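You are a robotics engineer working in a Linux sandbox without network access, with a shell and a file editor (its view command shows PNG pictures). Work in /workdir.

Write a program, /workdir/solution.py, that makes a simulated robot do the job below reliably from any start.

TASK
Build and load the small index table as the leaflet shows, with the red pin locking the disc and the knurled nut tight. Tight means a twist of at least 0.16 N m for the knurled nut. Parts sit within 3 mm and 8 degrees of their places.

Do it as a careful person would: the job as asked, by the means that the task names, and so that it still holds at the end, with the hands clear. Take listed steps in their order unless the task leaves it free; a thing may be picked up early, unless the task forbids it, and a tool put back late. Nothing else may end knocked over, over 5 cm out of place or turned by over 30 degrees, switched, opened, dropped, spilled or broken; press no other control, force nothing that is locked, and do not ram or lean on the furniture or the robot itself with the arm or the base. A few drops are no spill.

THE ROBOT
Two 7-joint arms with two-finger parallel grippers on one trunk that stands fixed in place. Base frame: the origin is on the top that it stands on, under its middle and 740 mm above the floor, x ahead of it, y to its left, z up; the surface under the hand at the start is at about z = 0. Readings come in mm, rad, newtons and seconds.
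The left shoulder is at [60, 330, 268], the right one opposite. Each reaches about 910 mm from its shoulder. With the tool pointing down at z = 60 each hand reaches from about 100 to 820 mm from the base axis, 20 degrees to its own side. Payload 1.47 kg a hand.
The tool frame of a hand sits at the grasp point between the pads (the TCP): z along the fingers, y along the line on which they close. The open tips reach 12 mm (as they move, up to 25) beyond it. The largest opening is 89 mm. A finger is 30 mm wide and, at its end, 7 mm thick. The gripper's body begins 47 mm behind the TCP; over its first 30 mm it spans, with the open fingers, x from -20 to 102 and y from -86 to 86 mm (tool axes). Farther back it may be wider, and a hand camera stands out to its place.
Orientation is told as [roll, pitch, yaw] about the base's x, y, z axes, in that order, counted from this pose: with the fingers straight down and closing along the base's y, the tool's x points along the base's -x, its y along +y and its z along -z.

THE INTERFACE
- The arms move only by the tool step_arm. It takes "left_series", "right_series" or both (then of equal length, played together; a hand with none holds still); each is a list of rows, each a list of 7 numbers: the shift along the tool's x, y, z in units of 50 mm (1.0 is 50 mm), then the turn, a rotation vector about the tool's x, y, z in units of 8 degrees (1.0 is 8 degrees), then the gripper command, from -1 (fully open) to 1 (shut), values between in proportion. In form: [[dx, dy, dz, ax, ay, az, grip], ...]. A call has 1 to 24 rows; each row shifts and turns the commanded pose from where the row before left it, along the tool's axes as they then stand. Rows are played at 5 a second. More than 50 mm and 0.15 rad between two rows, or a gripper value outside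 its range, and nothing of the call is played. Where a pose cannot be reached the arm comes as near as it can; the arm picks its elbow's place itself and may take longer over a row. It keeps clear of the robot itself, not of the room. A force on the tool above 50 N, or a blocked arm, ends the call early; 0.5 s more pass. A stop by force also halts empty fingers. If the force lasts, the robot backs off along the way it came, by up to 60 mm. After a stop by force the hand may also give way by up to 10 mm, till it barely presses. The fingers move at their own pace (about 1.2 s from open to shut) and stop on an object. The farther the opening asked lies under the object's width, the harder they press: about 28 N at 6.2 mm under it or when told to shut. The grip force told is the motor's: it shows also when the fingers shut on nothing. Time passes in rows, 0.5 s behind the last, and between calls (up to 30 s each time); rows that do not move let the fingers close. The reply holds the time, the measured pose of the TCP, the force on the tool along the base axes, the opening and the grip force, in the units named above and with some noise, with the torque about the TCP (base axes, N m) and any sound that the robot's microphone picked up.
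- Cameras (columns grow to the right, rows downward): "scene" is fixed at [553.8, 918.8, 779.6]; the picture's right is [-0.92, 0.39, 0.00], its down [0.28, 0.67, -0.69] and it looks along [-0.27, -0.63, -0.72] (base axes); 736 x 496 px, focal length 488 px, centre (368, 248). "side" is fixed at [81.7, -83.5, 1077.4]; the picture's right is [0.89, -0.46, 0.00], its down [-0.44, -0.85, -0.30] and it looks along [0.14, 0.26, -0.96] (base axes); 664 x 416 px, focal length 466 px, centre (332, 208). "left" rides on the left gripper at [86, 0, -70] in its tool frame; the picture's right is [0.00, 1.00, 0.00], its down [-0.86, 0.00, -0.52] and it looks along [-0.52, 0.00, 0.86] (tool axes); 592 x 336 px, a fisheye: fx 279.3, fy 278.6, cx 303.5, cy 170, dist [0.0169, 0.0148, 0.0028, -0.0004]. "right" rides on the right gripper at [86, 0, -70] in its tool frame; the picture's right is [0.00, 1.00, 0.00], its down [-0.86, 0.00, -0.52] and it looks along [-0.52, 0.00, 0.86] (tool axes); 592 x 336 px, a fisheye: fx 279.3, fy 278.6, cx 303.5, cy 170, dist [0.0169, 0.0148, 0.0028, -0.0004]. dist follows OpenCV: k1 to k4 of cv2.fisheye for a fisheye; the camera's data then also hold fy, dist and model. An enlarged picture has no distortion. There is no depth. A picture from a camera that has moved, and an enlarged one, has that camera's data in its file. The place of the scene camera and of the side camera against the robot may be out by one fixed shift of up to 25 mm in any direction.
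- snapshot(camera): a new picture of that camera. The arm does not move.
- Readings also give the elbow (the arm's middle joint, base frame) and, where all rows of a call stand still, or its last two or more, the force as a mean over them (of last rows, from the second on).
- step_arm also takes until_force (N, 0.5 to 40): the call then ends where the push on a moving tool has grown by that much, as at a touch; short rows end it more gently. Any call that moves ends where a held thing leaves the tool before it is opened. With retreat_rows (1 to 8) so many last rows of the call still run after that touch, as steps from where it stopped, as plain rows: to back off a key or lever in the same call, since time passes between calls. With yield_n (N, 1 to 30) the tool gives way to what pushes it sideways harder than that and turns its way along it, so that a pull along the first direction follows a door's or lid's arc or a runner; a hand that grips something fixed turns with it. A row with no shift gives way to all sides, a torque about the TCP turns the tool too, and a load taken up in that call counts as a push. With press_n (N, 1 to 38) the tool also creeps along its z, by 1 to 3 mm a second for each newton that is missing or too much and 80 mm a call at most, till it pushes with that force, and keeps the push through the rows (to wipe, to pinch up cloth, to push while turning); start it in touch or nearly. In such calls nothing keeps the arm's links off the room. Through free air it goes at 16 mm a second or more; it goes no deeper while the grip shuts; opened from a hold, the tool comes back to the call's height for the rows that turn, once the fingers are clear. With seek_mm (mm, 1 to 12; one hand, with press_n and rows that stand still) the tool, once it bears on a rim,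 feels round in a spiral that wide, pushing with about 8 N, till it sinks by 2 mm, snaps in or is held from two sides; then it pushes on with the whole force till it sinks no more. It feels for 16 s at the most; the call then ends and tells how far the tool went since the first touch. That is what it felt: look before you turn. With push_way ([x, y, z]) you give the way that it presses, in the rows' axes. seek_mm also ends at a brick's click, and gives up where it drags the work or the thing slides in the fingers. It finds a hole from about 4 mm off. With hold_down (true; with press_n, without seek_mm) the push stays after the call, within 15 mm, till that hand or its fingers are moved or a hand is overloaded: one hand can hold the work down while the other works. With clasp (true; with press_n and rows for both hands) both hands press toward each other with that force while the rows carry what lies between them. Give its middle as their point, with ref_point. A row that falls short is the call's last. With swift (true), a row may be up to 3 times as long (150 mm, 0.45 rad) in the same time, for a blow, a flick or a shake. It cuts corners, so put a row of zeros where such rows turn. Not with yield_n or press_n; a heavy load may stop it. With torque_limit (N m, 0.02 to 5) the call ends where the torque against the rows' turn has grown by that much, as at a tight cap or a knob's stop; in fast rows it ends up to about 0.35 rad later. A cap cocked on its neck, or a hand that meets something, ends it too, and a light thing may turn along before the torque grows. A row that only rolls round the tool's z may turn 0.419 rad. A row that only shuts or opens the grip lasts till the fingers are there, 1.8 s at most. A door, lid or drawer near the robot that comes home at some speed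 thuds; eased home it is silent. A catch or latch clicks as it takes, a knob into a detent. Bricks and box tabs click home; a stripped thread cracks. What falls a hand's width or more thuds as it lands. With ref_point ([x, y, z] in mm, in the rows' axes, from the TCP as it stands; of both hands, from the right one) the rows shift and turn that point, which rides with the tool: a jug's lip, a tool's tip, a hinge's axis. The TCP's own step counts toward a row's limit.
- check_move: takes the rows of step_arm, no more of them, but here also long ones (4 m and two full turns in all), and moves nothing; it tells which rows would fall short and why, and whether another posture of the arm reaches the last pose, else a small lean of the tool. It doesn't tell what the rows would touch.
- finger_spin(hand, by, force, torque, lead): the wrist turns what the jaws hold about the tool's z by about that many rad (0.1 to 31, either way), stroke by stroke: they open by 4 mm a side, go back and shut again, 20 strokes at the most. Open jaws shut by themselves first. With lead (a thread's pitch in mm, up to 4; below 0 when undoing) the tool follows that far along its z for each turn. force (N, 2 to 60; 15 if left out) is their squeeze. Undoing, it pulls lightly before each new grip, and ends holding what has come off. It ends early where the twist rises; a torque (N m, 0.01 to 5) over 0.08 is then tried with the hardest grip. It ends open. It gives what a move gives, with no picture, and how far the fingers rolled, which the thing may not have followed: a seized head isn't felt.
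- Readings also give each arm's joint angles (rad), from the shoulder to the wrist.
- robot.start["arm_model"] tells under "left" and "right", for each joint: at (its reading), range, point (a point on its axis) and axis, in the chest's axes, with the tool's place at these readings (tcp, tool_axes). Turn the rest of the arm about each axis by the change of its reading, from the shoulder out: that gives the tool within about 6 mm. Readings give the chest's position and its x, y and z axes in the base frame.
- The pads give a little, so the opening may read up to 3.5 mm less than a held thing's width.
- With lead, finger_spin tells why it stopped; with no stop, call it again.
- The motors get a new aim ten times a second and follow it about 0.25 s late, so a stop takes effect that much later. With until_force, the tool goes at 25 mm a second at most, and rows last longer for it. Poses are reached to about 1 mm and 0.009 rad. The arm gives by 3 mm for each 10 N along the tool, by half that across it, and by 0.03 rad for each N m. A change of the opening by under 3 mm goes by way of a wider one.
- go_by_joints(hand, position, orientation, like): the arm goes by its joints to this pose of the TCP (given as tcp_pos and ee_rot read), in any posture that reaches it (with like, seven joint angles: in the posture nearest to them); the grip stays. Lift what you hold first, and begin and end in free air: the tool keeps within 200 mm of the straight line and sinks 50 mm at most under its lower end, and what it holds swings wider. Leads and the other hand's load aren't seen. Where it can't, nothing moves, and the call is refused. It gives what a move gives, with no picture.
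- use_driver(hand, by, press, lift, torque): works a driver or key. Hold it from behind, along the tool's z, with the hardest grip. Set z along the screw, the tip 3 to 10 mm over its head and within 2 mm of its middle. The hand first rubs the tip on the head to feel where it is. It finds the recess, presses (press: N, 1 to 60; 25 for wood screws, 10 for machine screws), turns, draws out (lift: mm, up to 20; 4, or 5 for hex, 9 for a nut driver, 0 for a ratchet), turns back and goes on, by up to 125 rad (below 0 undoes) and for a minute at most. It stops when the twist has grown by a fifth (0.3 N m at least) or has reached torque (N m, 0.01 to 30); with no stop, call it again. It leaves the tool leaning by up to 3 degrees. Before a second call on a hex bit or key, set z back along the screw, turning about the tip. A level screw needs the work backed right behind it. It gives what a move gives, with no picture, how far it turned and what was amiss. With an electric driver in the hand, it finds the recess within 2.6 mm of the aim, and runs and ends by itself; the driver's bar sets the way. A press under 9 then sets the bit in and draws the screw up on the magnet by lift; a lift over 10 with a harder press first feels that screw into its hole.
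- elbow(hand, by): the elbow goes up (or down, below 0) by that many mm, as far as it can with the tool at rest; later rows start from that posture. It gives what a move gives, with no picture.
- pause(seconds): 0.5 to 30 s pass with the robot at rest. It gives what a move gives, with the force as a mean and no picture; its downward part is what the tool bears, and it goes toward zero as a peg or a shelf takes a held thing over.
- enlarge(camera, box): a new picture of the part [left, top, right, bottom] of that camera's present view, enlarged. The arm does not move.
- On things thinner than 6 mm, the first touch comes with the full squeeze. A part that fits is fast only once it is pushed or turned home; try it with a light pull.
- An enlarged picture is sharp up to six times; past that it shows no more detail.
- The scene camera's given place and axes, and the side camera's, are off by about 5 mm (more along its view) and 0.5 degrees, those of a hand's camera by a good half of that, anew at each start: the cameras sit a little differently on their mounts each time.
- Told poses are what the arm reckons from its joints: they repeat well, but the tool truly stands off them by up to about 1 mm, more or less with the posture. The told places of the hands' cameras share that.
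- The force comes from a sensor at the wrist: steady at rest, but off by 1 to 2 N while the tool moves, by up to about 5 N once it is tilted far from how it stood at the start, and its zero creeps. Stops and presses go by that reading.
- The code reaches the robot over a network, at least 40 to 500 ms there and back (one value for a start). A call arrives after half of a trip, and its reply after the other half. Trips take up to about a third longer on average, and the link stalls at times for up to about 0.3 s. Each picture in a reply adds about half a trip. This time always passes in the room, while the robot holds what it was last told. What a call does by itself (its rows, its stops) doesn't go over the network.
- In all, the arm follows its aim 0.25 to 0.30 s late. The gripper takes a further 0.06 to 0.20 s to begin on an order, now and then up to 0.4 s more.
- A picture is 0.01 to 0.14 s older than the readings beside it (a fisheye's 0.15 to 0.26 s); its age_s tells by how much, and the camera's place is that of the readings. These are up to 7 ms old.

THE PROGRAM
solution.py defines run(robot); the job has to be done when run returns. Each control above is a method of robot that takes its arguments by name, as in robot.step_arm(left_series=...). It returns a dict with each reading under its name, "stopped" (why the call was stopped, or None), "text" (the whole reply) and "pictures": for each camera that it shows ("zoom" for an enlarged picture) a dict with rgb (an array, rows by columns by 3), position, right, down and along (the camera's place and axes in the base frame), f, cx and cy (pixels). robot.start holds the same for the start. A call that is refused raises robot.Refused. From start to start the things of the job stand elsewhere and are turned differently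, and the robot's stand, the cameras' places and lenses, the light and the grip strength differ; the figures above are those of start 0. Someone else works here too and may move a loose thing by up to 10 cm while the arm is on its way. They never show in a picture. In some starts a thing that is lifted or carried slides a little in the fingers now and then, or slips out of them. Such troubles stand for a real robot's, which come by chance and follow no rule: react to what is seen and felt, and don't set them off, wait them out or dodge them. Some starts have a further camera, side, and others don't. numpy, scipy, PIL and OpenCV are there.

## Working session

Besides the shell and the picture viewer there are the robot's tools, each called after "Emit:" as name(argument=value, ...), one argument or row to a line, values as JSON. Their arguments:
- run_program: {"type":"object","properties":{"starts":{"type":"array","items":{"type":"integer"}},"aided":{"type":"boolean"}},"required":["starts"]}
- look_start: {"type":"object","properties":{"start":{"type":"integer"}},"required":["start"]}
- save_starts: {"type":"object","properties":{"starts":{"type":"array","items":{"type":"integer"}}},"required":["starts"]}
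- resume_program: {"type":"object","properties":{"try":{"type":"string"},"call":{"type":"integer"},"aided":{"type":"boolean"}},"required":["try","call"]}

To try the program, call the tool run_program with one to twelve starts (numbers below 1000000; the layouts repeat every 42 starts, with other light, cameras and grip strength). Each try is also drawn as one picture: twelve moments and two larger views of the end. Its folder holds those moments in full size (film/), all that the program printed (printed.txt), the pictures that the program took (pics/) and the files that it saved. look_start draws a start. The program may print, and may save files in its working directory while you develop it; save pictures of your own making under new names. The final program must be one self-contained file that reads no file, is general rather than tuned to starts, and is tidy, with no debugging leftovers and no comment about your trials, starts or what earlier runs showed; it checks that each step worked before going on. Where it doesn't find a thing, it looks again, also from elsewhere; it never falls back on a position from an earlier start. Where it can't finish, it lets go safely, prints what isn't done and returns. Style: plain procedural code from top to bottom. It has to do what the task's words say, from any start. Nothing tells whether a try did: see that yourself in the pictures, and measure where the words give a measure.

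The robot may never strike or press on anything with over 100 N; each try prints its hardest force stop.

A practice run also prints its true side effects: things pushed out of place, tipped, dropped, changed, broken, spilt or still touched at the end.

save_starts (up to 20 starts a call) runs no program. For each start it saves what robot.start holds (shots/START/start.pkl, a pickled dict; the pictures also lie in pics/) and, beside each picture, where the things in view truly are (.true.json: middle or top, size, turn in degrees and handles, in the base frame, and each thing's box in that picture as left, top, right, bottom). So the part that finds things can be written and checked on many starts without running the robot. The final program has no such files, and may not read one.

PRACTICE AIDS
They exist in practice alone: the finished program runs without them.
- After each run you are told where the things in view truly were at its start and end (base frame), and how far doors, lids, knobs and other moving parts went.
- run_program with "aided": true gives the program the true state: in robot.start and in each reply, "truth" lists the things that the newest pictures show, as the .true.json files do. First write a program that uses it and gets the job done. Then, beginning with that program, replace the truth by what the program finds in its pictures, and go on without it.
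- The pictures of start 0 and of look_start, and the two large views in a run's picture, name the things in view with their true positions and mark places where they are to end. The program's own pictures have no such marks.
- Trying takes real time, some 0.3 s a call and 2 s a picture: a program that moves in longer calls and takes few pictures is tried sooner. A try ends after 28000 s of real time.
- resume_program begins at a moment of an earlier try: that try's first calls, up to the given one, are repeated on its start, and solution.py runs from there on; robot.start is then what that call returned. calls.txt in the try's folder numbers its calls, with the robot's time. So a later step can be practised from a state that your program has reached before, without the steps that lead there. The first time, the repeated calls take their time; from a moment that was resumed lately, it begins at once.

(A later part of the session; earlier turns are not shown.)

```bash
cd /workdir; cat src/p4_move.py src/p5_look.py
```

```text
# ------------------------------------------------------------------ moving

def told_pose(reply, hand):
    axes = Rotation.from_euler("xyz", reply[hand + "_ee_rot"]).as_matrix() @ DOWN
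    return pose(reply[hand + "_tcp_pos"], axes)


def note(job, hand, reply):
    """Keeps the commanded pose in step with the arm; tells whether it got where it was sent."""
    job.reply = reply
    told, aim = told_pose(reply, hand), job.aim[hand]
    arrived = not reply["stopped"] and apart(told, aim) < 4 and angle_between(told, aim) < 2
    job.aim[hand] = blend(aim, told, 0.4) if arrived else told
    return arrived


def blend(a, b, share):
    step = Rotation.from_matrix(a[:3, :3].T @ b[:3, :3]).as_rotvec(degrees=True)
    return pose(a[:3, 3] + share * (b[:3, 3] - a[:3, 3]), a[:3, :3] @ turn(*step * share))


def rows_through(start, poses, grip, step=40.0, swing=7.5):
    """Rows for step_arm through these poses, and the pose that each row ends in."""
    rows, ends = [], [start]
    for goal in poses:
        begin = ends[-1]
        count = int(max(apart(begin, goal) / step, angle_between(begin, goal) / swing)) + 1
        for k in range(1, count + 1):
            ends.append(blend(begin, goal, k / count))
            change = inverse(ends[-2]) @ ends[-1]
            spin = Rotation.from_matrix(change[:3, :3]).as_rotvec(degrees=True)
            rows.append([float(v) for v in (*change[:3, 3] / 50, *spin / 8, grip)])
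    return rows, ends[1:]


def move(job, hand, poses, step=40.0, **guard):
    """Moves through the poses and comes to rest; False where the arm stopped or fell short."""
    rows, ends = rows_through(job.aim[hand], list(poses) + [poses[-1]] * 2, job.grip[hand], step)
    for first in range(0, len(rows), 24):
        reply = job.robot.step_arm(**{hand + "_series": rows[first:first + 24]}, **guard)
        job.aim[hand] = ends[first:first + 24][-1]
        if first + 24 < len(rows) and not reply["stopped"] and apart(told_pose(reply, hand), job.aim[hand]) < 4:
            continue
        if not note(job, hand, reply):
            return False
    return True


def stand(job, hand, rows=2, **options):
    """Plays rows that stand still, for the fingers to move or the tool to press."""
    job.reply = job.robot.step_arm(**{hand + "_series": [[0.0] * 6 + [job.grip[hand]]] * rows}, **options)
    if options:
        job.aim[hand] = told_pose(job.reply, hand)
    return job.reply


def set_fingers(job, hand, opening):
    job.opening[hand], job.grip[hand] = opening, grip_command(opening)
    return stand(job, hand)[hand + "_width"]


def open_wide(job, hand):
    """Has the fingers open fully during the next move."""
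    job.opening[hand], job.grip[hand] = FULL_OPEN, -1.0


def park_pose(hand):
    return from_polar(hand, [380, 75 * SIDE[hand], 330, 180, 0, 0])


def park_by_joints(job, hand):
    """Brings an arm that stands in free air to its side, in its natural posture."""
    goal = park_pose(hand)
    angles = Rotation.from_matrix(goal[:3, :3] @ DOWN).as_euler("xyz")
    try:
        job.reply = job.robot.go_by_joints(hand=hand, position=goal[:3, 3].tolist(), orientation=angles.tolist(),
                                           like=PARK_JOINTS)
        job.aim[hand] = told_pose(job.reply, hand)
    except job.robot.Refused:
        travel(job, hand, goal)


def sweep(hand, start, goal):
    """Poses from start to goal round the shoulder, without the wrist passing its stop."""
    a, b = polar(hand, start), polar(hand, goal)
    wide_a, wide_b = a.copy(), b.copy()
    if abs(a[3] - b[3]) > 15 or abs(a[1] - b[1]) > 15 or abs(a[5] - b[5]) > 8:
        wide_a[0], wide_b[0] = np.clip([a[0], b[0]], 260, 420 if abs(a[1] - b[1]) > 15 else 700)
    poses = [start]
    for u, v in ((a, wide_a), (wide_a, wide_b), (wide_b, b)):
        d = v - u
        length = np.linalg.norm([d[0], np.radians(d[1]) * max(u[0], v[0]), d[2]])
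        count = int(np.ceil(max(length / 28, np.hypot(d[1] + d[3], d[5]) / 7, abs(d[4]) / 7) - 1e-6))
        poses += [from_polar(hand, u + d * k / count) for k in range(1, count + 1)]
    return poses


def travel(job, hand, goal, load=None):
    """Goes to the goal, or to as far above it as is safe, passing over whatever stands in the way."""
    poses = sweep(hand, job.aim[hand], goal)
    floor = np.array([p[2, 3] + headroom(job, hand, p, job.opening[hand], load) for p in poses])
    index = np.arange(len(poses))
    heights = (ndimage.maximum_filter1d(floor, 3) - 25 * abs(index[:, None] - index)).max(1)
    path = [shifted(p, z=min(h, 450) - p[2, 3]) for p, h in zip([*poses, goal], [*heights, floor[-1]])]
    return move(job, hand, path, 40 if load is None else 30)


def use(job, hand):
    """Gets the other arm out of this one's way."""
    other = HANDS[1 - HANDS.index(hand)]
    if apart(job.aim[other], park_pose(other)) > 20:
        park(job, other)
    job.hand = hand


def park(job, hand):
    travel(job, hand, park_pose(hand))
    if job.aim[hand][2, 3] > 250:
        park_by_joints(job, hand)


def reach_cost(hand, tool):
    """A cost for how near the arm is to the ends of its reach and of its wrist's turn."""
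    if abs(tool[2, 1]) > 0.35:
        return np.inf
    _, bearing, _, wrist, _, tilt = polar(hand, tool)
    span, wrist = np.linalg.norm(wrist_place(hand, tool) - SHOULDER[hand]), min(wrist, 360 - wrist)
    body = carry(tool, [(0, 0, -90), (0, 0, -250)])
    other = np.linalg.norm(body[:, :2] - SHOULDER[hand][:2] * [1, -1], axis=1).min()
    if not 105 < span < 643 or wrist < 14 or abs(bearing) > 150 or abs(tilt) > 81 or other < 125:
        return np.inf
    shortfalls = np.array([190 - other, span - 560, 190 - span, 135 - span, 60 - wrist])
    return float((np.maximum(shortfalls, 0) / [8, 40, 25, 5, 25]).sum())


def reachable(job, hand, tool, opening, above=60):
    """Asks the robot whether the arm can come to this pose from above."""
    use(job, hand)
    start = job.aim[hand]
    poses = sweep(hand, shifted(start, z=max(0, 120 - start[2, 3])), shifted(tool, z=above))
    poses = [poses[k] for k in np.unique(np.linspace(0, len(poses) - 1, 22).round().astype(int))]
    rows, _ = rows_through(start, poses + [tool], grip_command(opening), 1e6, 1e6)
    try:
        return "every row is in reach" in job.robot.check_move(**{hand + "_series": rows})["text"]
    except job.robot.Refused:
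        return False


def photo(job, hand, box):
    """An enlarged picture from a hand camera, with the tool's pose at that moment."""
    picture = job.robot.enlarge(camera=hand, box=[int(v) for v in box])["pictures"]["zoom"]
    u, _, v = np.linalg.svd(np.column_stack([picture["right"], picture["down"], picture["along"]]))
    told = pose(picture["position"], u @ v)
    return SimpleNamespace(
        hand=hand, tool=told @ inverse(MOUNT), camera=told @ inverse(MOUNT) @ job.mount[hand],
        image=cv2.GaussianBlur(np.asarray(picture["rgb"], np.float32), (0, 0), 0.8),
        focal=float(picture["f"]), centre=np.array([picture["cx"], picture["cy"]]) - 0.5)


def photo_of(job, hand, points, margin):
    """An enlarged picture that holds these points with a margin round each."""
    rays = carry(inverse(job.aim[hand] @ job.mount[hand]), points)
    distance = np.linalg.norm(rays, axis=1)
    across = np.maximum(np.hypot(rays[:, 0], rays[:, 1]), 1e-6)
    pixels = rays[:, :2] * (280 * np.arctan2(across, rays[:, 2]) / across)[:, None] + [303.5, 170]
    room = 280 * np.arctan(margin / distance)[:, None]
    low, high = (pixels - room).min(0), (pixels + room).max(0)
    size = int(np.clip((high - low).max(), 100, 300))
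    corner = np.clip((low + high - size) / 2, 0, [592 - size, 336 - size]).astype(int)
    return photo(job, hand, [*corner, *corner + size])


# ------------------------------------------------------------------ looking round

def overhead(point, height, yaw, tilt=20):
    """The tool's pose that has its camera this high over the point."""
    axes = tool_axes(yaw, tilt)
    return pose(np.array([point[0], point[1], height]) - axes @ MOUNT[:3, 3], axes)


def survey(job, shift=0.0):
    """Yields pictures of the whole bench from above."""
    for hand, stations in (("right", (-470, -215)), ("left", (790, 540, 290, 40))):
        use(job, hand)
        open_wide(job, hand)
        for y in stations:
            travel(job, hand, overhead((340 - abs(shift) / 2, y + shift), 500, -90 * SIDE[hand]))
            for left in (112, 275):
                yield photo(job, hand, (left, 0, left + 220, 220))


def new_thing(kind, place, lost=False):
    """A part on the bench. It counts as fallen while it does not lie there the way that parts are laid out."""
    return SimpleNamespace(kind=kind, place=place, seat=None, relays=0, lost=lost, fallen=False, measured=False)


def is_level(thing):
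    return min(lean(thing.place), abs(lean(thing.place) - lean(LAID[thing.kind]))) < 0.1


def lay(thing, place, tolerance=7):
    """Notes where a thing lies, making it level where it is all but level."""
    kind = thing.kind
    if kind in TWO_SIDED and lean(place) > 135:
        place = place @ pose(2 * MIDDLE[kind], turn(x=180))
    thing.place, thing.lost, thing.fallen, thing.measured = place, False, True, False
    for rest in (UPRIGHT, LAID[kind]):
        if abs(lean(place) - lean(rest)) < tolerance:
            centre, flat = middle(kind, place), level(0, 0, 0, heading(place[:3, :3] @ rest[0, :3])) @ rest
            thing.fallen = bool(centre[2] > middle(kind, flat)[2] + 5)
            thing.place = shifted(flat, *(centre - middle(kind, flat)) * [1, 1, thing.fallen])


def take_stock(job, views):
    """Lists the things that the survey shows and maps everything else on the bench."""
    for view in views:
        view.camera = view.tool @ job.mount[view.hand]
    job.things = []
    for _, kind, place in best_guesses([entry for view in views for entry in detect(view, COUNT)]):
        if sum(t.kind == kind for t in job.things) < COUNT[kind]:
            job.things.append(new_thing(kind, place))
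    job.strangers = map_strangers(views, job.things)
    map_room(job)


def viewpoints(job, hand, point, heights_and_wrists):
    """Goes to each pose over the point that the arm can reach, and yields there."""
    bearing = heading(point - SHOULDER[hand])
    for height, wrist, tilt, aside in heights_and_wrists:
        tool = overhead(point, height, bearing + wrist, tilt)
        tool = tool @ pose(((tilt - 20) * height / 160, aside, 0))
        if (reach_cost(hand, tool) < 2.5 and headroom(job, hand, tool, FULL_OPEN) < 60
                and reachable(job, hand, tool, FULL_OPEN, 0) and travel(job, hand, tool)):
            yield


def calibrate(job, hand):
    """Finds how the hand's camera truly sits, from several views of the largest thing in easy reach."""
    radii = [np.linalg.norm(t.place[:2, 3] - SHOULDER[hand][:2]) for t in job.things]
    near = [(RADIUS[t.kind] - max(0, r - 560) - max(0, 220 - r), k) for k, (t, r) in enumerate(zip(job.things, radii))
            if r < 720 and RADIUS[t.kind] > 20]
    if not near:
        return
    thing, views = job.things[max(near)[1]], []
    low, centre = max(170, 2.1 * RADIUS[thing.kind]), middle(thing.kind, thing.place) * [1, 1, 0]
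    plan = [(low, 65, 0, 0), (low + 60, 115, 15, 70), (low, 160, 0, 0), (low + 60, 205, 15, -70), (low, 250, 0, 0),
            (low, 295, 0, 0)]
    for _ in viewpoints(job, hand, centre, plan):
        views.append(photo_of(job, hand, [centre], RADIUS[thing.kind] + 12))
    seen = [on_bench(view, thing.kind, thing.place, (9, 7, 5, 4, 3, 2, 1.5)) for view in views]
    views = [view for view, (_, score) in zip(views, seen) if score > 0.5]
    if len(views) < 2:
        return
    spread = np.r_[3, 3, 3, 0.4, 0.4, 0.4, 10, 10, 0.1, 0.01, 0.01, 3, [0.5, 0.5, 0.5, 0.1, 0.1, 0.1] * len(views)]
    total, start = np.zeros(len(spread)), thing.place
    starts = [place for place, score in seen if score > 0.5]
    for k, span in enumerate((1.5, 2, 1.5, 1.2, 1.0, 0.8, 0.8)):
        job.mount[hand] = MOUNT @ pose(total[:3], turn(*total[3:6]))
        thing.place = twisted(pose(centre), total[6:12]) @ start
        rows, offsets = [], []
        for n, view in enumerate(views):
            own = slice(12 + 6 * n, 18 + 6 * n)
            view.camera = view.tool @ pose(total[own][:3], turn(*total[own][3:])) @ job.mount[hand]
            matched = thing.place if k else starts[n]
            points, offset, ways, contrast = match_edges(view, thing.kind, matched,
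                                                         [finger_screen(view.tool, FULL_OPEN)], span)
            offset = offset + ((points - carry(thing.place @ inverse(matched), points)) * ways).sum(1)
            block = np.zeros((len(points), len(spread)))
            block[:, :6], block[:, own] = -twist_rows(points, ways, view.camera), -twist_rows(points, ways, view.tool)
            block[:, 6:12] = twist_rows(points, ways, pose(centre))
            rows.append(block[contrast > 1.5])
            offsets.append(offset[contrast > 1.5])
        total += robust_step(np.vstack(rows), np.concatenate(offsets), spread, total, span)
    job.mount[hand] = MOUNT @ pose(total[:3], turn(*total[3:6]))


def stations_over(job, point, height, asides=(0,)):
    """Brings a hand's camera over the point from one side after another, and yields that hand."""
    for hand in sorted(HANDS, key=lambda h: abs(np.linalg.norm(point[:2] - SHOULDER[h][:2]) - 380)):
        open_wide(job, hand)
        ways = [(height, wrist, 20, aside) for wrist in (180, 90, 270, 135, 225, 50, 310) for aside in asides]
        for _ in viewpoints(job, hand, point, ways):
            yield hand


def views_over(job, thing, count):
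    """Yields wide pictures of the place where the thing was."""
    stations = stations_over(job, middle(thing.kind, thing.place), 480 if RADIUS[thing.kind] > 60 else 360)
    return (photo(job, hand, (188, 0, 418, 230)) for hand in itertools.islice(stations, count))


def size_up(job, thing, guesses):
    """Fixes how a thing lies by close pictures from three sides; False if they do not show it there."""
    kind, centre = thing.kind, middle(thing.kind, guesses[0])
    stations = stations_over(job, centre, centre[2] + 130 + 1.6 * RADIUS[kind], (75, -75))
    views = [photo_of(job, hand, [centre], RADIUS[kind] + 18) for hand in itertools.islice(stations, 3)]
    if not views:
        return False
    (view, screens), *also = looks = [(view, screens_for(job, view, thing)) for view in views]
    guesses = [shifted(place, z=up) for place in guesses[:4] for up in (0, -6, 6)]
    for _ in range(2):
        best, _ = any_way_up(view, kind, guesses, screens, (5, 4, 3, 2, 1.5, 1.2, 1.0), also)[0]
        frames = [level(*middle(kind, best), yaw) for yaw in (0, 90)]
        guesses = [best] + [place for frame in frames for place in leaning(best, frame, (14, 28))]
    others = [t for t in job.things if t is not thing]
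    scores = [fit(v, kind, best, [1, 1, 0.3, 0.3, 0.3, 1], s, (1.5, 1, 0.7, 0.5))[1]
              - doubt(v, kind, best, others, colour_masks(v)[COLOUR[kind]]) for v, s in looks]
    if np.mean(sorted(scores)[-2:]) < 0.72:
        return False
    lay(thing, best, 5)
    thing.measured = True
    return True


def sightings(job, view, thing):
    """The spots of the view where the thing may lie, the surest first, each with its likely poses there."""
    kind, found = thing.kind, []
    laid = [] if thing.fallen and kind != "disc" else best_guesses(detect(view, [kind]))
    for guesses in [[place] for _, _, place in laid] + detect_fallen(view, kind, job.things, job.strangers):
        zoom = photo_of(job, view.hand, [middle(kind, guesses[0])], RADIUS[kind] + 12)
        fits = any_way_up(zoom, kind, guesses, screens_for(job, zoom, thing))
        score = fits[0][1] - doubt(zoom, kind, fits[0][0], job.things, colour_masks(zoom)[COLOUR[kind]])
        found.append((score, [place for place, _ in fits]))
    return [guesses for score, guesses in sorted(found, key=lambda entry: -entry[0]) if score > 0.75]


def look_again(job, thing):
    """Looks for a thing that is off the list, round where it was and then all over the bench; True if it is found."""
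    fallen = thing.fallen
    map_room(job)
    for view in itertools.chain(views_over(job, thing, 3), survey(job, 60), survey(job, -60)):
        if any(size_up(job, thing, guesses) for guesses in sightings(job, view, thing)):
            if not fallen and not thing.fallen:
                clear_strangers(job, middle(thing.kind, thing.place), RADIUS[thing.kind])
            return True
    return False


def find_base_again(job):
    """Looks for the base anew, and takes what is fitted on it along."""
    base, job.base_in_doubt = job.fitted["base"], False
    for view in views_over(job, base, 2):
        for change in [place @ inverse(base.place) for score, _, place in best_guesses(detect(view, ["base"])) if score > 0.7]:
            for thing in job.fitted.values():
                thing.place = change @ thing.place
            return


def look_at(job, hand, tool, point, radius, load=None, also=()):
    """Hovers near this pose of the tool, backing off so that the camera looks steeply on the point."""
    ahead = turn(z=polar(hand, tool)[[1, 3]].sum()) @ [-1, 0, 0]
    lens = tool[:3, :3] @ MOUNT[:3, 3]
    tool = shifted(tool, z=max(0, point[2] + max(95, 2.2 * radius) - tool[2, 3] - lens[2]))
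    for back in (50, 25, 0):
        there = shifted(tool, *-ahead * np.clip(lens @ ahead - 36, 0, back))
        there = shifted(there, z=headroom(job, hand, there, job.opening[hand], load))
        x, _, z = carry(inverse(there), point) - MOUNT[:3, 3]
        if not back or -x > 0.8 * radius and reach_cost(hand, there) < 4 and reachable(job, hand, there, job.opening[hand], 0):
            break
    if not travel(job, hand, there, load):
        return None
    return photo_of(job, hand, [point, *(carry(job.aim[hand], p) for p in also)], radius)


def screens_for(job, view, thing):
    """What may hide the thing in this view: the fingers and the things round it."""
    near = [t for t in job.things if t is not thing and t is not job.held
            and np.linalg.norm((middle(t.kind, t.place) - view.camera[:3, 3])[:2]) < 260]
    return [finger_screen(view.tool, job.opening[view.hand])] + [(SHAPES[t.kind], t.place) for t in near]


def best_fit(view, kind, places, spread, screens, frame, enough):
    """Fits from one first guess after another, until a fit is good enough."""
    best = places[0], 0.0
    for place in places:
        best = max(best, fit(view, kind, place, spread, screens, frame=frame), key=lambda result: result[1])
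        if best[1] > enough:
            break
    return best


def around(place, steps=(4, 8)):
    return [place] + [shifted(place, r * np.cos(t), r * np.sin(t)) for r in steps for t in np.arange(6) * np.pi / 3]



def leaning(place, frame, angles):
    """The pose swung by each of the angles, both ways, about the frame's y axis."""
    return [twisted(frame, [0, 0, 0, 0, sign * angle, 0]) @ place for angle in angles for sign in (-1, 1)]
```

```bash
cd /workdir; cat src/p6_plan.py
```

```text
# ------------------------------------------------------------------ choosing a grasp

TILTS = (0, -12, 12, -22, 22, -32, 32, 45)


def finger_places(thing, spec):
    """The leans, shifts aside and heights at which the finger tips may be set round the thing."""
    if not is_level(thing):
        return itertools.product(TILTS + (58, 68, 76), {*spec.slides, -14, 14}, (2, 6, 11, 17, 24))
    lows = spec.lows if lean(thing.place) < 1 else (2,)
    if thing.fallen and lows:
        return itertools.product(TILTS + (58,), {*spec.slides, -14, 14}, {*lows, 2, 5, 8, lows[0] + 4})
    return itertools.product(TILTS, spec.slides, lows)


def between_fingers(points, tips):
    """Those of the points that the fingers sweep as they shut, in the frame of the finger tips."""
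    local = (points - tips[:3, 3]) @ tips[:3, :3]
    return local[(abs(local[:, 0]) < 16) & (local[:, 2] < 1)]


def grasps(thing, skews=(0,)):
    """The ways to grip the thing as it lies, each with a cost for how little it bears or how much it leans.

    The pads may meet the part askew, or while it leans on them: they turn it square between them as they shut."""
    untouched, found = carry(thing.place, HULL[thing.kind]), []
    for spec, own, skew in [(spec, own, skew) for spec in GRIPS[thing.kind] for own in spec.frames for skew in skews]:
        centre, line = (thing.place @ own)[:3, 3], (thing.place @ own)[:3, 1]
        if abs(line[2]) > (0.45 if thing.fallen else 0.15) or skew and len(spec.frames) > 1 and lean(thing.place) < 1:
            continue
        square = twisted(pose(centre), [0, 0, 0, *np.degrees(line[2]) * np.cross([0, 0, 1], line)])
        place = twisted(pose(centre), [0, 0, 0, 0, 0, skew]) @ square @ thing.place
        face, hull = carry(place @ own, spec.face), carry(place, HULL[thing.kind])
        for flip, (tilt, slide, low) in itertools.product((-90, 90), finger_places(thing, spec)):
            axes = tool_axes(heading(line) + skew + flip, tilt)
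            aside = np.r_[axes[:2, 0], 0] / np.hypot(*axes[:2, 0])
            tips = pose(np.r_[centre[:2], untouched[:, 2].min() + low + 15 * abs(axes[2, 0])] + slide * aside, axes)
            local = (face - tips[:3, 3]) @ axes
            inside = np.minimum(15 - abs(local[:, 0]), np.where(local[:, 2] > -35, -local[:, 2], 0))
            touched = face[inside > 0.4]
            if inside.max() < 3.5 or np.ptp(touched, axis=0).max() < 3:
                continue
            play = abs(between_fingers(untouched, tips)[:, 1]).max(initial=0) * 2 - spec.width
            body = between_fingers(hull, tips)
            if (abs(body[:, 1]) > spec.width / 2 + 1.2).any() or (body[:, 2] < -60).any() or spec.width + play > 75:
                continue
            bite = min(inside.max(), np.ptp(touched, axis=0).max())
            cost = (spec.cost + abs(slide) / 12 + 0.4 * max(0, 6 - bite) + 0.15 * max(0, 10 - bite) + 6 * abs(line[2])
                    + abs(skew) / 8 + abs(tilt) / (15 if lean(thing.place) < 1 else 60))
            tool = tips @ pose((0, 0, -finger_reach(spec.width)))
            found.append(SimpleNamespace(tool=tool, width=spec.width, gap=spec.gap, play=max(0, int(play)), cost=cost,
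                                         held=inverse(tool) @ place, point=carry(inverse(place), touched.mean(0))))
    return found


def laying_grasps(thing, choices, goals):
    """Those of the grasps by which the part can be laid on the bench at one of these leans, each with that pose."""
    tilts = np.arange(-34, 78, 2)
    tools = np.array([tool_axes(0, tilt) for tilt in tilts])
    found = []
    for grasp, goal in itertools.product(choices, goals):
        axes = tools @ grasp.held[:3, :3]
        off = abs(np.degrees(np.arccos(np.clip(axes[:, 2, 2], -1, 1))) - goal)
        costs = np.where(off < 11, off / 4 + abs(tilts) / 60, np.inf)
        rest = lying(thing.kind, axes[costs.argmin()])
        tips = carry(rest @ inverse(grasp.held), [(x, 0, finger_reach(grasp.width)) for x in (-15, 15)])
        fall = max(0.0, 1 - tips[:, 2].min())
        if costs.min() < np.inf and fall < 4:
            cost = grasp.cost + costs.min() + fall
            found.append(SimpleNamespace(**{**vars(grasp), "cost": cost, "rest": shifted(rest, z=fall)}))
    return found


def seat_of(job, step, host_place=None):
    host = job.fitted[step.host]
    seat = (host.place if host_place is None else host_place) @ inverse(host.seat) @ step.seat
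    return level(*seat[:3, 3], heading(seat[:3, 0]))


def seats_of(job, step):
    """The poses in which the part may go into its seat."""
    return [seat_of(job, step) @ level(0, 0, 0, yaw) for yaw in range(0, 360, SYMMETRY.get(step.kind, 15))]


def spare_spots(job, thing, taker):
    """Free places on the bench that the taker's hand reaches, as frames turned all ways, with their costs."""
    room = ndimage.distance_transform_edt(job.heights[::4, ::4, 0] <= 0) * 4
    spots = []
    for x, y in itertools.product(range(130, 520, 15), range(-560, 800, 15)):
        free = sample(room, (np.array([x, y]) - MAP_CORNER) / 4) - RADIUS[thing.kind]
        radii = {h: np.hypot(x - SHOULDER[h][0], y - SHOULDER[h][1]) for h in HANDS}
        if free > 14 and 220 < radii[taker] < 660:
            way = np.linalg.norm([x, y] - thing.place[:2, 3])
            spots.append((max(0, 55 - free) / 10 + abs(radii[taker] - 400) / 200 + way / 400, x, y, radii))
    chosen = set()
    for giver in HANDS:
        mine = []
        for cost, x, y, radii in sorted(spots, key=lambda s: s[0] + max(0, abs(s[3][giver] - 400) - 140) / 40):
            if len(mine) < 4 and 220 < radii[giver] < 680 and all(np.hypot(x - u, y - v) > 50 for _, u, v in mine):
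                mine.append((cost, x, y))
        chosen.update(mine)
    return [(level(x, y, 0, yaw), cost) for cost, x, y in sorted(chosen) for yaw in range(0, 360, 30)]


def alike(a, b, distance, angle):
    return apart(a, b) < distance and angle_between(a, b) < angle


def stop_cost(job, hand, tool, opening):
    """What speaks against opening or shutting the fingers in this pose."""
    cost = reach_cost(hand, tool)
    if cost == np.inf:
        return cost
    return cost + crowding(job, hand, tool, opening) + 3 * sum(h == hand and alike(tool, t, 25, 20) for h, t in job.mishaps)


def cheapest(job, thing, choices, targets, limit=np.inf, anywhere=False, hope=0.0):
    """The cheapest plan that takes the thing by one of the grasps to one of that grasp's targets.

    With anywhere, the thing may lie wherever it suits. Hope is what a target is expected to cost at the least."""
    stops, verdicts, queue, order = {}, [], [], itertools.count()

    def stop(hand, tool, opening):
        key = (hand, opening, *np.round(tool[:3].ravel() * 20 + 0.013).astype(int))
        if key not in stops:
            stops[key] = SimpleNamespace(tool=tool, opening=opening, cost=stop_cost(job, hand, tool, opening))
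        return stops[key]

    def in_reach(hand, there):
        known = [ok for h, tool, ok in verdicts if h == hand and alike(tool, there.tool, 1 if ok else 6, 5)]
        if not known:
            known.append(len(verdicts) < 150 and reachable(job, hand, there.tool, there.opening))
            verdicts.append((hand, there.tool, known[0]))
        return known[0]

    def consider(price, **plan):
        if price < limit:
            heapq.heappush(queue, (price, next(order), plan))

    for grasp, hand in itertools.product(choices, HANDS):
        for play, extra in ((11, 0), (5, 4))[:1 + thing.fallen]:
            consider(2 * grasp.cost + 0.4 * (hand != job.hand) + extra + hope, hand=hand, grasp=grasp, play=play)
    while queue:
        price, _, plan = heapq.heappop(queue)
        hand, grasp = plan["hand"], plan["grasp"]
        if "pick" not in plan:
            pick = stop(hand, grasp.tool, grasp.width + grasp.play + plan["play"])
            consider(price + (0 if anywhere else pick.cost), pick=pick, **plan)
        elif "drop" not in plan:
            for target, extra in targets(grasp):
                drop = stop(hand, target @ inverse(grasp.held), grasp.width + 2 * grasp.gap)
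                consider(price - hope + drop.cost + extra, drop=drop, target=target, relay=extra > 0, **plan)
        elif (anywhere or in_reach(hand, plan["pick"])) and in_reach(hand, plan["drop"]):
            return SimpleNamespace(thing=thing, price=price, width=grasp.width, point=grasp.point, held=grasp.held, **plan)
    return None


def righting_plan(job, thing, seat):
    """A plan that lays a part on a spare spot: the right way up, else on its side, else as it lies."""
    spots = spare_spots(job, thing, min(HANDS, key=lambda hand: apart(pose(SHOULDER[hand]), seat)))
    right = [0, 180] if thing.kind in TWO_SIDED else [90] if thing.kind in ("pin", "sensor") else [0]
    for skews in ((0,), (-16, 16), (-32, 32)):
        choices = grasps(thing, skews)
        for goals in (right, [90], [lean(thing.place)]):
            plan = cheapest(job, thing, laying_grasps(thing, choices, goals),
                            lambda grasp: [(spot @ grasp.rest, cost) for spot, cost in spots], hope=5)
            if plan:
                return plan
    return None


def is_entered(thing, step, seat):
    """Whether the part already stands in its seat, if not all the way."""
    error = thing.place[:3, 3] - seat[:3, 3]
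    return lean(thing.place) < 1 and np.hypot(*error[:2]) < 4.5 and -4 < error[2] < step.depth - 2.5


def seating_plan(job, thing, step):
    """The best way to bring the thing to its seat, directly or by way of a spot where it is easier to grip."""
    seats, choices = [(place, 0) for place in seats_of(job, step)], grasps(thing)
    fitting = [g for g in choices if step.kind != "nut" or abs(g.held[2, 2]) > 0.999 and np.hypot(*g.held[:2, 3]) < 1]
    if is_entered(thing, step, seat_of(job, step)):
        nearest = min(seats, key=lambda entry: angle_between(entry[0], thing.place))
        return cheapest(job, thing, fitting, lambda _: [nearest])
    direct = cheapest(job, thing, fitting, lambda _: seats)
    limit = np.inf if direct is None else direct.price - 5
    if thing.relays > 5 or not is_level(thing):
        return direct
    then = cheapest(job, thing, fitting, lambda _: seats, limit, anywhere=True)
    if then is None:
        return direct
    places = [(spot @ lying(step.kind, thing.place[:3, :3]), cost) for spot, cost in spare_spots(job, thing, then.hand)]
    places = [(p, cost + stop_cost(job, then.hand, p @ inverse(then.held), then.width + 11)) for p, cost in places]
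    return cheapest(job, thing, choices, lambda _: places, limit - then.price + 3, hope=2) or direct


def choose_plan(job, thing, step):
    """The next move for a part. One that has fallen over is set up first, but for the sensor, which hardly stands."""
    map_room(job, without=thing)
    plan = seating_plan(job, thing, step) if is_level(thing) or thing.kind == "sensor" else None
    if plan or is_entered(thing, step, seat_of(job, step)):
        return plan
    return righting_plan(job, thing, seat_of(job, step))
```

```bash
cd /workdir; cat src/p7_act.py; cat devrun.py
```

```text
# ------------------------------------------------------------------ handling a part

# For each go at a seat: the push in newtons and the width of the spiral that feels for the way in.
GENTLE_EFFORTS = ((3, 2), (3, 4), (4, 3), (6, 4))
FIRM_EFFORTS = ((6, 3), (9, 4), (9, 4), (12, 5))
THREAD_LENGTH = 8.4


def height_over(job, hand, tool):
    return told_pose(job.reply, hand)[2, 3] - tool[2, 3]


def sink(job, hand, tool, extra=0.0, step=2.0, force=8.0):
    """Goes straight down to the height of this pose, or until it touches; gives the height left."""
    here = job.aim[hand]
    move(job, hand, [shifted(here, z=tool[2, 3] + extra - here[2, 3])], step, until_force=force)
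    return height_over(job, hand, tool)


def rise(job, hand, by, **guard):
    return move(job, hand, [shifted(job.aim[hand], z=by)], 12, **guard)


def holds(job, plan):
    return abs(job.reply[plan.hand + "_width"] - plan.width + 1.5) < 3.2


def load_of(plan):
    return carry(plan.held, HULL[plan.thing.kind])


def let_go(job, hand, opening):
    job.held = None
    set_fingers(job, hand, opening)
    rise(job, hand, 20)


def take(job, plan):
    """Looks at the part and grips it. False if that is to be planned anew."""
    hand, thing, before = plan.hand, plan.thing, plan.thing.place
    use(job, hand)
    map_room(job)
    job.opening[hand], job.grip[hand] = plan.pick.opening, grip_command(plan.pick.opening)
    view = look_at(job, hand, plan.pick.tool, middle(thing.kind, before), RADIUS[thing.kind] + 14)
    if view is None:
        job.mishaps.append((hand, plan.pick.tool))
        return False
    place, score = best_fit(view, thing.kind, around(before), [5, 5, 0.5, 0.01, 0.01, 5], screens_for(job, view, thing),
                            pose(middle(thing.kind, before)), 0.9)
    if score < (0.6 if thing.measured else 0.68):
        thing.lost = True
        return False
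    thing.place = shifted(place, z=before[2, 3] - place[2, 3])
    moved = np.linalg.norm(middle(thing.kind, thing.place) - middle(thing.kind, before))
    thing.measured = moved < 5 and angle_between(thing.place, before) < 8
    if not thing.measured:
        return False
    tool = thing.place @ inverse(before) @ plan.pick.tool
    if travel(job, hand, tool) and sink(job, hand, tool, step=2 if thing.fallen else 4, force=6) < 2.5:
        job.opening[hand], job.grip[hand] = plan.width, 1.0
        stand(job, hand, 3)
        if holds(job, plan):
            job.held, plan.origin = thing, tool @ plan.held
            measure_grip(job, plan)
            map_room(job, without=thing)
            return True
    job.mishaps.append((hand, plan.pick.tool))
    thing.measured = False
    let_go(job, hand, plan.pick.opening)
    return False


def has_slipped(job, plan):
    """Whether the part has left the fingers; it then counts as lost somewhere below them."""
    if job.held and not holds(job, plan):
        thing = plan.thing
        print(f"The {thing.kind} slipped out of the fingers.")
        thing.place = shifted(thing.place, *(middle(thing.kind, job.aim[plan.hand] @ plan.held)
                                             - middle(thing.kind, thing.place))[:2])
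        thing.lost = thing.fallen = True
        let_go(job, plan.hand, plan.drop.opening)
    return job.held is None


def put_down(job, plan, target):
    """Sets the held part down; where the arm cannot get there, back where it came from."""
    hand, thing, tool = plan.hand, plan.thing, target @ inverse(plan.held)
    arrived = travel(job, hand, tool, load_of(plan))
    if has_slipped(job, plan):
        return
    if not arrived and target is not plan.origin:
        job.mishaps.append((hand, plan.drop.tool))
        return put_down(job, plan, plan.origin)
    sink(job, hand, tool, 12, step=4, force=6)
    sink(job, hand, tool, -4, step=1, force=4)
    if not has_slipped(job, plan):
        lay(thing, shifted(target, *(told_pose(job.reply, hand) @ plan.held - target)[:2, 3]), 13)
        let_go(job, hand, plan.drop.opening + 4)


def photo_of_load(job, plan):
    kind = plan.thing.kind
    return photo_of(job, plan.hand, [middle(kind, job.aim[plan.hand] @ plan.held)], min(85, RADIUS[kind] + 10))


def measure_grip(job, plan):
    """Finds how the part sits in the fingers that have just shut on it."""
    view = photo_of_load(job, plan)
    between = carry(inverse(view.tool) @ plan.origin, plan.point)
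    plan.held = pose(between * [1, 0, 1], plan.held[:3, :3]) @ pose(-plan.point)
    place, score = fit(view, plan.thing.kind, view.tool @ plan.held, [0.5, 1, 0.7, 0.05, 0.05, 1.5],
                       [finger_screen(view.tool, plan.width)], frame=view.tool @ pose(between))
    if score > 0.5:
        plan.held = inverse(view.tool) @ place
    if plan.thing.fallen:
        measure_held(job, view, plan)


def measure_held(job, view, plan):
    """Follows the part if it has slid down or swung in the fingers."""
    kind, expected = plan.thing.kind, view.tool @ plan.held
    frame = level(*carry(expected, plan.point), heading(view.tool[:3, 1]) - 90)
    screens = screens_for(job, view, plan.thing)
    place, score = fit(view, kind, expected, [0.1, 0.3, 0.2, 0.03, 0.1, 0.3], screens, (0.8, 0.6, 0.5), frame)
    guesses = [shifted(expected, z=-drop) for drop in (0, 3, 6, 9, -3, -6)] + leaning(expected, frame, (8, 16, 25))
    slid, better = best_fit(view, kind, guesses, [0.5, 0.5, 5, 0.2, 4, 1], screens, frame, 0.92)
    if better > score + 0.05:
        place, score = slid, better
    if score > 0.4:
        plan.held = inverse(view.tool) @ place
    return score


def measure_seat(job, view, step, plan):
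    """Finds the part that carries the seat and sets the target by it; False if it is not as it should be."""
    host, seat = job.fitted[step.host], seat_of(job, step)
    screens = screens_for(job, view, host)
    if job.held:
        screens.append((SHAPES[job.held.kind], view.tool @ plan.held))
    guesses = around(host.place, (3, 7))
    if step.kind == "pin":
        guesses += [host.place @ level(0, 0, 0, yaw) for yaw in range(-44, 45, 4)]
    place, score = best_fit(view, host.kind, guesses, [3, 3, 0.4, 0.01, 0.01, 0.7], screens,
                            level(*seat[:2, 3], seat[2, 3] + step.depth), 0.9)
    found, turned = seat_of(job, step, place), angle_between(place, host.place)
    if score > 0.55 and step.kind == "pin" and turned > 3:
        host.place, host.seat, host.fallen, host.measured = place, None, True, True
        del job.fitted[step.host]
        return False
    if score < 0.5 or apart(found, seat) > (12 if score > 0.8 else 5):
        job.base_in_doubt = True
        return False
    plan.target = found @ inverse(seat) @ min(seats_of(job, step), key=lambda s: angle_between(s, plan.target))
    plan.target[2, 3] = step.seat[2, 3]
    return True


def line_up(job, plan, step):
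    """Measures the held part and its seat in one picture and brings the part just over the seat."""
    hand, in_hand = plan.hand, middle(step.kind, plan.held)
    entry = shifted(plan.target, z=step.depth)[:3, 3]
    if step.kind == "disc":
        view = look_at(job, hand, plan.drop.tool, entry, 30, load_of(plan)) and photo_of_load(job, plan)
    else:
        view = look_at(job, hand, plan.drop.tool, entry, max(28, RADIUS[step.kind]), load_of(plan), [in_hand])
    if view is None or not holds(job, plan):
        return False
    measure_held(job, view, plan)
    if step.kind != "disc" and not measure_seat(job, view, step, plan):
        return False
    tool = plan.target @ inverse(plan.held)
    return travel(job, hand, tool, load_of(plan)) and sink(job, hand, tool, step.depth + 7, step=4) < step.depth + 10


def press_home(job, plan, push, spiral):
    """Lowers the held part into its seat, feeling for the way in wherever it catches."""
    hand, kind, last = plan.hand, plan.thing.kind, np.inf
    goal = shifted(plan.target, z=THREAD_LENGTH * (kind == "nut"))
    while holds(job, plan):
        left = sink(job, hand, goal @ inverse(plan.held), -2, step=0.7 if kind in DELICATE else 1.6, force=push)
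        if last < np.inf or left > 2.6:
            measure_held(job, photo_of_load(job, plan), plan)
            left = height_over(job, hand, goal @ inverse(plan.held))
        if left < 2.6:
            return holds(job, plan)
        if left > last - 1.5 or abs(lean(job.aim[hand] @ plan.held)) > 7 or not holds(job, plan):
            break
        last = left
        stand(job, hand, press_n=push, seek_mm=spiral, push_way=(-job.aim[hand][2, :3]).tolist())
    return False


def tighten(job, plan):
    """Spins the nut down its thread; True once it is tight."""
    for _ in range(6):
        job.reply = job.robot.finger_spin(hand=plan.hand, by=25, force=15, torque=0.3, lead=1.25)
        job.aim[plan.hand] = told_pose(job.reply, plan.hand)
        if job.reply["stopped"]:
            return "twist" in job.reply["stopped"]
    return False


def insert(job, plan, step, entered):
    """Brings the held part into its seat and lets go of it there. True if it is then to be looked for in the seat."""
    hand, thing = plan.hand, plan.thing
    plan.felt = False
    for effort, (push, spiral) in enumerate(GENTLE_EFFORTS if step.kind in DELICATE else FIRM_EFFORTS):
        if entered and step.kind in SYMMETRY:
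            place = level(*(job.aim[hand] @ plan.held)[:3, 3], heading(plan.target[:3, 0]))
            move(job, hand, [place @ inverse(plan.held)], until_force=15)
        if not entered and not line_up(job, plan, step):
            break
        home = press_home(job, plan, push, spiral)
        if not holds(job, plan):
            break
        left = height_over(job, hand, plan.target @ inverse(plan.held))
        if home or effort == 3 and step.kind != "nut" and left < step.depth - 5:
            plan.felt = home and (step.kind != "nut" or tighten(job, plan))
            thing.place = plan.target
            let_go(job, hand, plan.drop.opening)
            return True
        rise(job, hand, max(5, step.depth + 15 - left))
        entered = False
    if has_slipped(job, plan):
        return np.linalg.norm((thing.place - plan.target)[:2, 3]) < 12
    job.mishaps.append((hand, plan.drop.tool))
    put_down(job, plan, plan.origin)
    return False


def is_seated(job, plan, step):
    """Looks whether the part sits where it belongs."""
    thing, centre = plan.thing, middle(step.kind, plan.target)
    radius = max(RADIUS[step.kind] + 8, 65 * thing.lost)
    thing.place, thing.fallen, thing.lost = plan.target, True, True
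    map_room(job)
    view = look_at(job, plan.hand, plan.drop.tool, centre, radius)
    if view is None:
        return False
    guesses = [shifted(plan.target, z=up) for up in np.arange(0, min(step.depth, 50) + 2, 4)]
    place, score = best_fit(view, step.kind, guesses, [1.5, 1.5, 2, 1.5, 1.5, 3], screens_for(job, view, thing),
                            pose(centre), 0.85)
    if score < 0.62:
        return False
    lay(thing, place)
    error = middle(step.kind, place) - centre
    if np.hypot(*error[:2]) > 4.5 or error[2] > min(4.5, 0.7 * step.depth) or angle_between(place, plan.target) > 6:
        return False
    thing.place = level(*place[:2, 3], step.seat[2, 3], heading(place[:3, 0]))
    return True


def note_fitted(job, step, thing):
    """Books the part as fitted, its pose told the way round that the leaflet's seat has it."""
    period, yaw = SYMMETRY.get(step.kind, 1), heading(seat_of(job, step)[:3, 0])
    yaw += (heading(thing.place[:3, 0]) - yaw + period / 2) % period - period / 2
    thing.place, thing.seat = level(*thing.place[:3, 3], yaw), step.seat
    job.fitted[step.name] = thing
    print("Fitted:", step.name)


def loose_parts(job, step):
    """The parts that may serve for this step, the most urgent first; looks for any that are lost."""
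    loose = [t for t in job.things if t.kind == step.kind and t.seat is None]
    if not loose:
        loose.append(new_thing(step.kind, job.fitted["base"].place @ LAID[step.kind], lost=True))
    for thing in [t for t in loose if t.fallen and not t.lost and not t.measured]:
        map_room(job)
        thing.lost = not size_up(job, thing, [thing.place])
    for thing in [t for t in loose if t.lost]:
        job.things = [t for t in job.things if t is not thing]
        if look_again(job, thing):
            job.things.append(thing)
    return sorted((t for t in loose if not t.lost),
                  key=lambda t: (not t.fallen, -t.relays, apart(t.place, seat_of(job, step))))


def attempt(job, step):
    """One go at a step of the leaflet; False if no part for it is to be found."""
    if job.base_in_doubt:
        find_base_again(job)
    loose, seat = loose_parts(job, step), seat_of(job, step)
    plan = next(filter(None, (choose_plan(job, thing, step) for thing in loose)), None)
    if plan is None:
        for thing in loose[:1]:
            thing.lost = True
        return bool(loose)
    entered = is_entered(plan.thing, step, seat)
    if step.kind == "disc" and not plan.relay and not entered:
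        map_room(job)
        view = look_at(job, plan.hand, plan.drop.tool, carry(seat, (15, -15, 0)), 85)
        if view is None:
            job.mishaps.append((plan.hand, plan.drop.tool))
        if view is None or not measure_seat(job, view, step, plan):
            return True
    if not take(job, plan):
        return True
    if not entered and not rise(job, plan.hand, 14, until_force=20) and not has_slipped(job, plan):
        job.mishaps.append((plan.hand, plan.pick.tool))
        put_down(job, plan, plan.origin)
    elif plan.relay and job.held:
        plan.thing.relays += 1
        put_down(job, plan, plan.target)
    elif job.held and insert(job, plan, step, entered) and is_seated(job, plan, step) and plan.felt:
        note_fitted(job, step, plan.thing)
    return True


# ------------------------------------------------------------------ the job

def new_job(robot):
    job = SimpleNamespace(
        robot=robot, reply=robot.start, hand=HANDS[0], held=None, things=[], fitted={}, mishaps=[],
        base_in_doubt=False, aim={h: told_pose(robot.start, h) for h in HANDS}, grip={h: -1.0 for h in HANDS},
        opening={h: FULL_OPEN for h in HANDS}, mount={h: MOUNT for h in HANDS}, strangers=np.zeros(MAP_SIZE, np.int16))
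    map_room(job)
    return job


def prepare(job):
    """Looks over the bench, sets up the cameras and finds the base."""
    for hand in HANDS:
        park_by_joints(job, hand)
    for shift in (0, 60, -60):
        views = list(survey(job, shift))
        take_stock(job, views)
        if any(t.kind == "base" for t in job.things):
            break
    for hand in HANDS:
        calibrate(job, hand)
    take_stock(job, views)
    for base in [t for t in job.things if t.kind == "base"]:
        base.seat, job.fitted["base"] = np.eye(4), base


def steps_left(job):
    return [step for step in STEPS if step.name not in job.fitted]


def build(job):
    """Works through the leaflet in its order, trying each step again as often as is reasonable."""
    tries = collections.Counter()
    while "base" in job.fitted and steps_left(job):
        step = steps_left(job)[0]
        tries[step.name] += 1
        if tries[step.name] > 20 or not attempt(job, step):
            return


def clear_hands(job):
    """Sets down what is still held and takes both arms away from the work."""
    if job.held:
        sink(job, job.hand, level(0, 0, 20), force=4)
        let_go(job, job.hand, job.opening[job.hand] + 11)
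    map_room(job)
    for hand in HANDS:
        park(job, hand)


def run(robot):
    job = new_job(robot)
    try:
        prepare(job)
        build(job)
    except robot.Refused as refusal:
        print("The robot refused a move:", refusal)
    clear_hands(job)
    left = [step.name for step in steps_left(job)]
    print("Not done: " + ", ".join(left) if left else "The index table is built and loaded.")
"""dev wrapper: logs, overlays and state snapshots round core.py"""
import sys,pickle,time,os,glob,traceback,builtins
sys.path.insert(0,'/workdir')
import core as C, numpy as np, cv2
np.set_printoptions(precision=2,suppress=True,linewidth=200)
S=dict(n=0,pic=0,t=0,t0=time.time(),step='prep')
def log(*a):
    with open('log.txt','a') as f: builtins.print(f"[{S['n']} {S['t']:.0f}s]",*a,file=f)
class Proxy:
    def __init__(s,r): s.r=r;s.start=r.start;s.Refused=r.Refused
    def __getattr__(s,name):
        f=getattr(s.r,name)
        def g(**k):
            S['n']+=1
            try: r=f(**k)
            except s.Refused as e: log('REFUSED',name,str(e)[:200]);raise
            S['t']=r.get('time_s',S['t']) or S['t']
            if name=='check_move':
                if 'every row' not in r['text']: log('  check:',r['text'][:110].replace('\n',' '))
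            elif name=='finger_spin' or 'seek_mm' in k or 'press_n' in k: log(' ',name,str(r['stopped']).split('):')[-1].split(';')[0],'|',' '.join(l.split('tool went')[-1] for l in r['text'].split('\n') if not l.startswith(('left_','right_','chest','time_s','stopped','left joints','right joints')))[:200],r[k.get('hand','left' if 'left_series' in k else 'right')+'_tcp_pos'])
            elif r.get('stopped') or 'heard' in r['text'].lower() or 'sound' in r['text'].lower():
                h='left' if 'left_series' in k else 'right';log('  stop:',str(r['stopped']).split(';')[0].replace('the force on the tool changed by as much as was asked','as much as')[:90],np.array(r[h+'_force']),'w',r[h+'_width'],' '.join(l for l in r['text'].split('\n') if 'ound' in l or 'heard' in l)[:100])
            return r
        return g
def overlay(v,kind,P,screens,text,colour=(255,0,255),keep=True):
    if not hasattr(v,'ov'): v.ov=np.clip(v.image,0,255).astype(np.uint8);S['pic']+=1;v.name=f"v{S['pic']:03d}";v.nt=0;cv2.putText(v.ov,f"{v.name} {S['step']}",(4,585),0,.6,(255,255,255),1,cv2.LINE_AA)
    for p in C.shown_edges(v,kind,P,screens)[1]: cv2.circle(v.ov,tuple(int(round(x*16)) for x in np.clip(p,-1e4,1e4)),18,colour,-1,cv2.LINE_AA,4)
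    v.nt+=1;cv2.putText(v.ov,text,(4,22*v.nt),0,.7,(255,255,0),2,cv2.LINE_AA);cv2.imwrite(v.name+'.jpg',v.ov[...,::-1])
    if keep: pickle.dump({k:(x.round().astype(np.uint8) if k=='image' else x) for k,x in vars(v).items() if k!='ov'}|dict(kind=kind,place=P,screens=screens,things=[(t.kind,t.place,t.seat is not None) for t in S['job'].things]),open(f'{v.name}_{v.nt}.pkl','wb'))
    return v.name
def wrap(name,after):
    f=getattr(C,name)
    def g(*a,**k):
        r=f(*a,**k);after(r,*a,**k);return r
    setattr(C,name,g)
def diff(A,B,kind,F=np.eye(3)):
    return F.T@(C.middle(kind,A)-C.middle(kind,B)),C.Rotation.from_matrix(F.T@A[:3,:3]@B[:3,:3].T@F).as_rotvec(degrees=True)
def caller(n=2): return sys._getframe(n+1).f_code.co_name
def where(kind,P): return f"{C.middle(kind,P).round(1)} lean {C.lean(P):.0f}"
def install():
    C.print=lambda *a:(log('PRINT',*a))
    def bf(r,v,kind,places,spread,screens,frame,enough):
        if caller()=='measure_held': return
        log(' ',caller(),overlay(v,kind,r[0],screens,f'{kind} {r[1]:.2f}'),kind,f'{r[1]:.2f}',*diff(r[0],places[0],kind))
    wrap('best_fit',bf)
    def aw(r,v,kind,guesses,screens,*a):
        if caller()=='detect_fallen': return
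        if caller()=='size_up':
            S['su']=not S.get('su')
            if S['su']: return
            for v2,s2 in a[1]: overlay(v2,kind,r[0][0],s2,'also')
        log(' ',caller(),overlay(v,kind,r[0][0],screens,f'{kind} {r[0][1]:.2f} lean {C.lean(r[0][0]):.0f}'),kind,f'{r[0][1]:.2f}',where(kind,r[0][0]))
    wrap('any_way_up',aw)
    def df(r,v,kind,others,strangers):
        name=overlay(v,kind,C.level(0,0,-9000),(),f'wide {kind}')
        for g in r: overlay(v,kind,g[0],(),where(kind,g[0]),keep=False)
        log('  wide',name,[where(kind,g[0]) for g in r])
    wrap('detect_fallen',df)
    wrap('doubt',lambda r,*a:log(f'   doubt {r:.2f}') if caller() in('sightings','size_up','<listcomp>') and r>0 else None)
    mh=C.measure_held
    def held(job,v,plan):
        H=plan.held;s=mh(job,v,plan);k=plan.thing.kind
        log('  held',overlay(v,k,v.tool@plan.held,[C.finger_screen(v.tool,plan.width)],f'held {s:.2f}'),f'{s:.2f}',*diff(plan.held,H,k),'w',job.reply[plan.hand+'_width']);return s
    C.measure_held=held
    mg=C.measure_grip
    def grp(job,plan):
        H=plan.held;mg(job,plan);log('  grip',*diff(plan.held,H,plan.thing.kind),'w',job.reply[plan.hand+'_width'])
    C.measure_grip=grp
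    def cp(p,job,t,step):
        log(' plan',t.kind,C.middle(t.kind,t.place).round(),f'lean {C.lean(t.place):.0f}'*bool(t.fallen),'NONE' if p is None else f"{p.hand} relay={p.relay} w={p.width} pick {C.polar(p.hand,p.pick.tool)[[0,1,3,5]].round()} c={p.pick.cost:.1f} drop {C.polar(p.hand,p.drop.tool)[[0,1,3,5]].round()} c={p.drop.cost:.1f} price={p.price:.1f} held={p.held[[0,2],3].round(1)}"+(f' to {where(t.kind,p.target)}' if p.relay else ''))
        if p is None: snapshot(job,f'noplan{S["n"]}',t)
    wrap('choose_plan',cp)
    wrap('sink',lambda r,job,h,tool,extra=0,**k:log(f'  sink to {extra} left {r:.1f} xy',(C.told_pose(job.reply,h)-tool)[:2,3],'F',np.array(job.reply[h+'_force'])))
    wrap('move',lambda r,job,h,poses,*a,**k:None if r or k else log('  MOVE SHORT',h,C.polar(h,poses[-1]).round(),C.polar(h,job.aim[h]).round(),np.array(job.reply[h+'_joint angles']),job.reply['stopped']))
    wrap('calibrate',lambda r,job,h:log('cal',h,(job.mount[h]-C.MOUNT)[:3,3],C.Rotation.from_matrix(C.MOUNT[:3,:3].T@job.mount[h][:3,:3]).as_rotvec(degrees=True)))
    def ts(r,job,views):
        log('stock',' '.join(f'{t.kind}({t.place[0,3]:.0f},{t.place[1,3]:.0f})' for t in job.things if t.seat is None),'MISSING',[k for k,c in C.COUNT.items() if sum(t.kind==k for t in job.things)<c])
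        pickle.dump([C.SimpleNamespace(**{**vars(v),'image':v.image.round().astype(np.uint8)}) for v in views],open(f"survey{S['n']}.pkl",'wb'))
    wrap('take_stock',ts)
    def det(r,v,kinds):
        if caller() in('sightings','find_base_again'):
            log('  wide',overlay(v,'bush',C.level(0,0,-900),(),str(kinds)),[(round(s,2),k,P[:3,3].round()) for s,k,P in C.best_guesses(r)])
    wrap('detect',det)
    for n in('take','insert','is_seated','look_again','size_up'): wrap(n,lambda r,*a,n=n,**k:None if r else log(' FAIL',n))
    at=C.attempt
    def attempt(job,st):
        k=[s.name for s in C.STEPS].index(st.name);S['step']=st.name;S['tries']=S.get('tries',0)+1
        log(f'== {k} {st.name}');snapshot(job,f'state{k}_{S["n"]}')
        return k<S['upto'] and at(job,st)
    C.attempt=attempt
def snapshot(job,name,extra=None):
    pickle.dump((C.SimpleNamespace(**{a:b for a,b in vars(job).items() if a not in('robot','heights')}),extra,S['n']),open(name+'.pkl','wb'))
def inject(kinds,rng,over=0.6):
    """practice of the recovery only: lets the part go somewhere on its way"""
    tr=C.travel;left=list(kinds)
    def travel(job,hand,goal,load=None):
        if job.held and job.held.kind in left and load is not None and caller(1)=='look_at' and not job.held.fallen:
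            left.remove(job.held.kind)
            P=C.sweep(hand,job.aim[hand],goal);b=job.fitted['base'].place[:2,3]
            d=np.array([np.linalg.norm(p[:2,3]-b) for p in P]);near=np.nonzero(d<115)[0]
            k=rng.choice(near) if len(near) and rng.random()<over else rng.integers(len(P))
            floor=max(p[2,3]+C.headroom(job,hand,p,job.opening[hand],load) for p in P[max(0,k-1):k+2])
            tr(job,hand,C.shifted(P[k],z=max(0,floor-P[k][2,3])),load)
            w=job.opening[hand];C.set_fingers(job,hand,min(88,w+9));job.opening[hand],job.grip[hand]=w,1.0;C.stand(job,hand,3)
            log('INJECTED drop',job.held.kind,job.aim[hand][:3,3].round(),'base',b.round());return False
        return tr(job,hand,goal,load)
    C.travel=travel
def main(robot,resume=None,upto=99,drops=None):
    install();robot=Proxy(robot);S['upto']=upto
    rng=np.random.default_rng(int(abs(robot.start['left_tcp_pos'][0]*1000+robot.start['right_tcp_pos'][1]*10)))
    if drops: inject(drops(rng) if callable(drops) else drops,rng)
    try:
        if resume:
            job,_,S['n']=pickle.load(open(resume,'rb'));job.robot=robot;C.map_room(job);S['job']=job
        else: job=S['job']=C.new_job(robot);C.prepare(job)
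        C.build(job);C.clear_hands(job)
    except Exception: log(traceback.format_exc());print(traceback.format_exc()[-100:])
    done=len(C.STEPS)-len(C.steps_left(job))
    print('done',done,'tries',S.get('tries'),'real',round(time.time()-S['t0']));log('END done',done)
```

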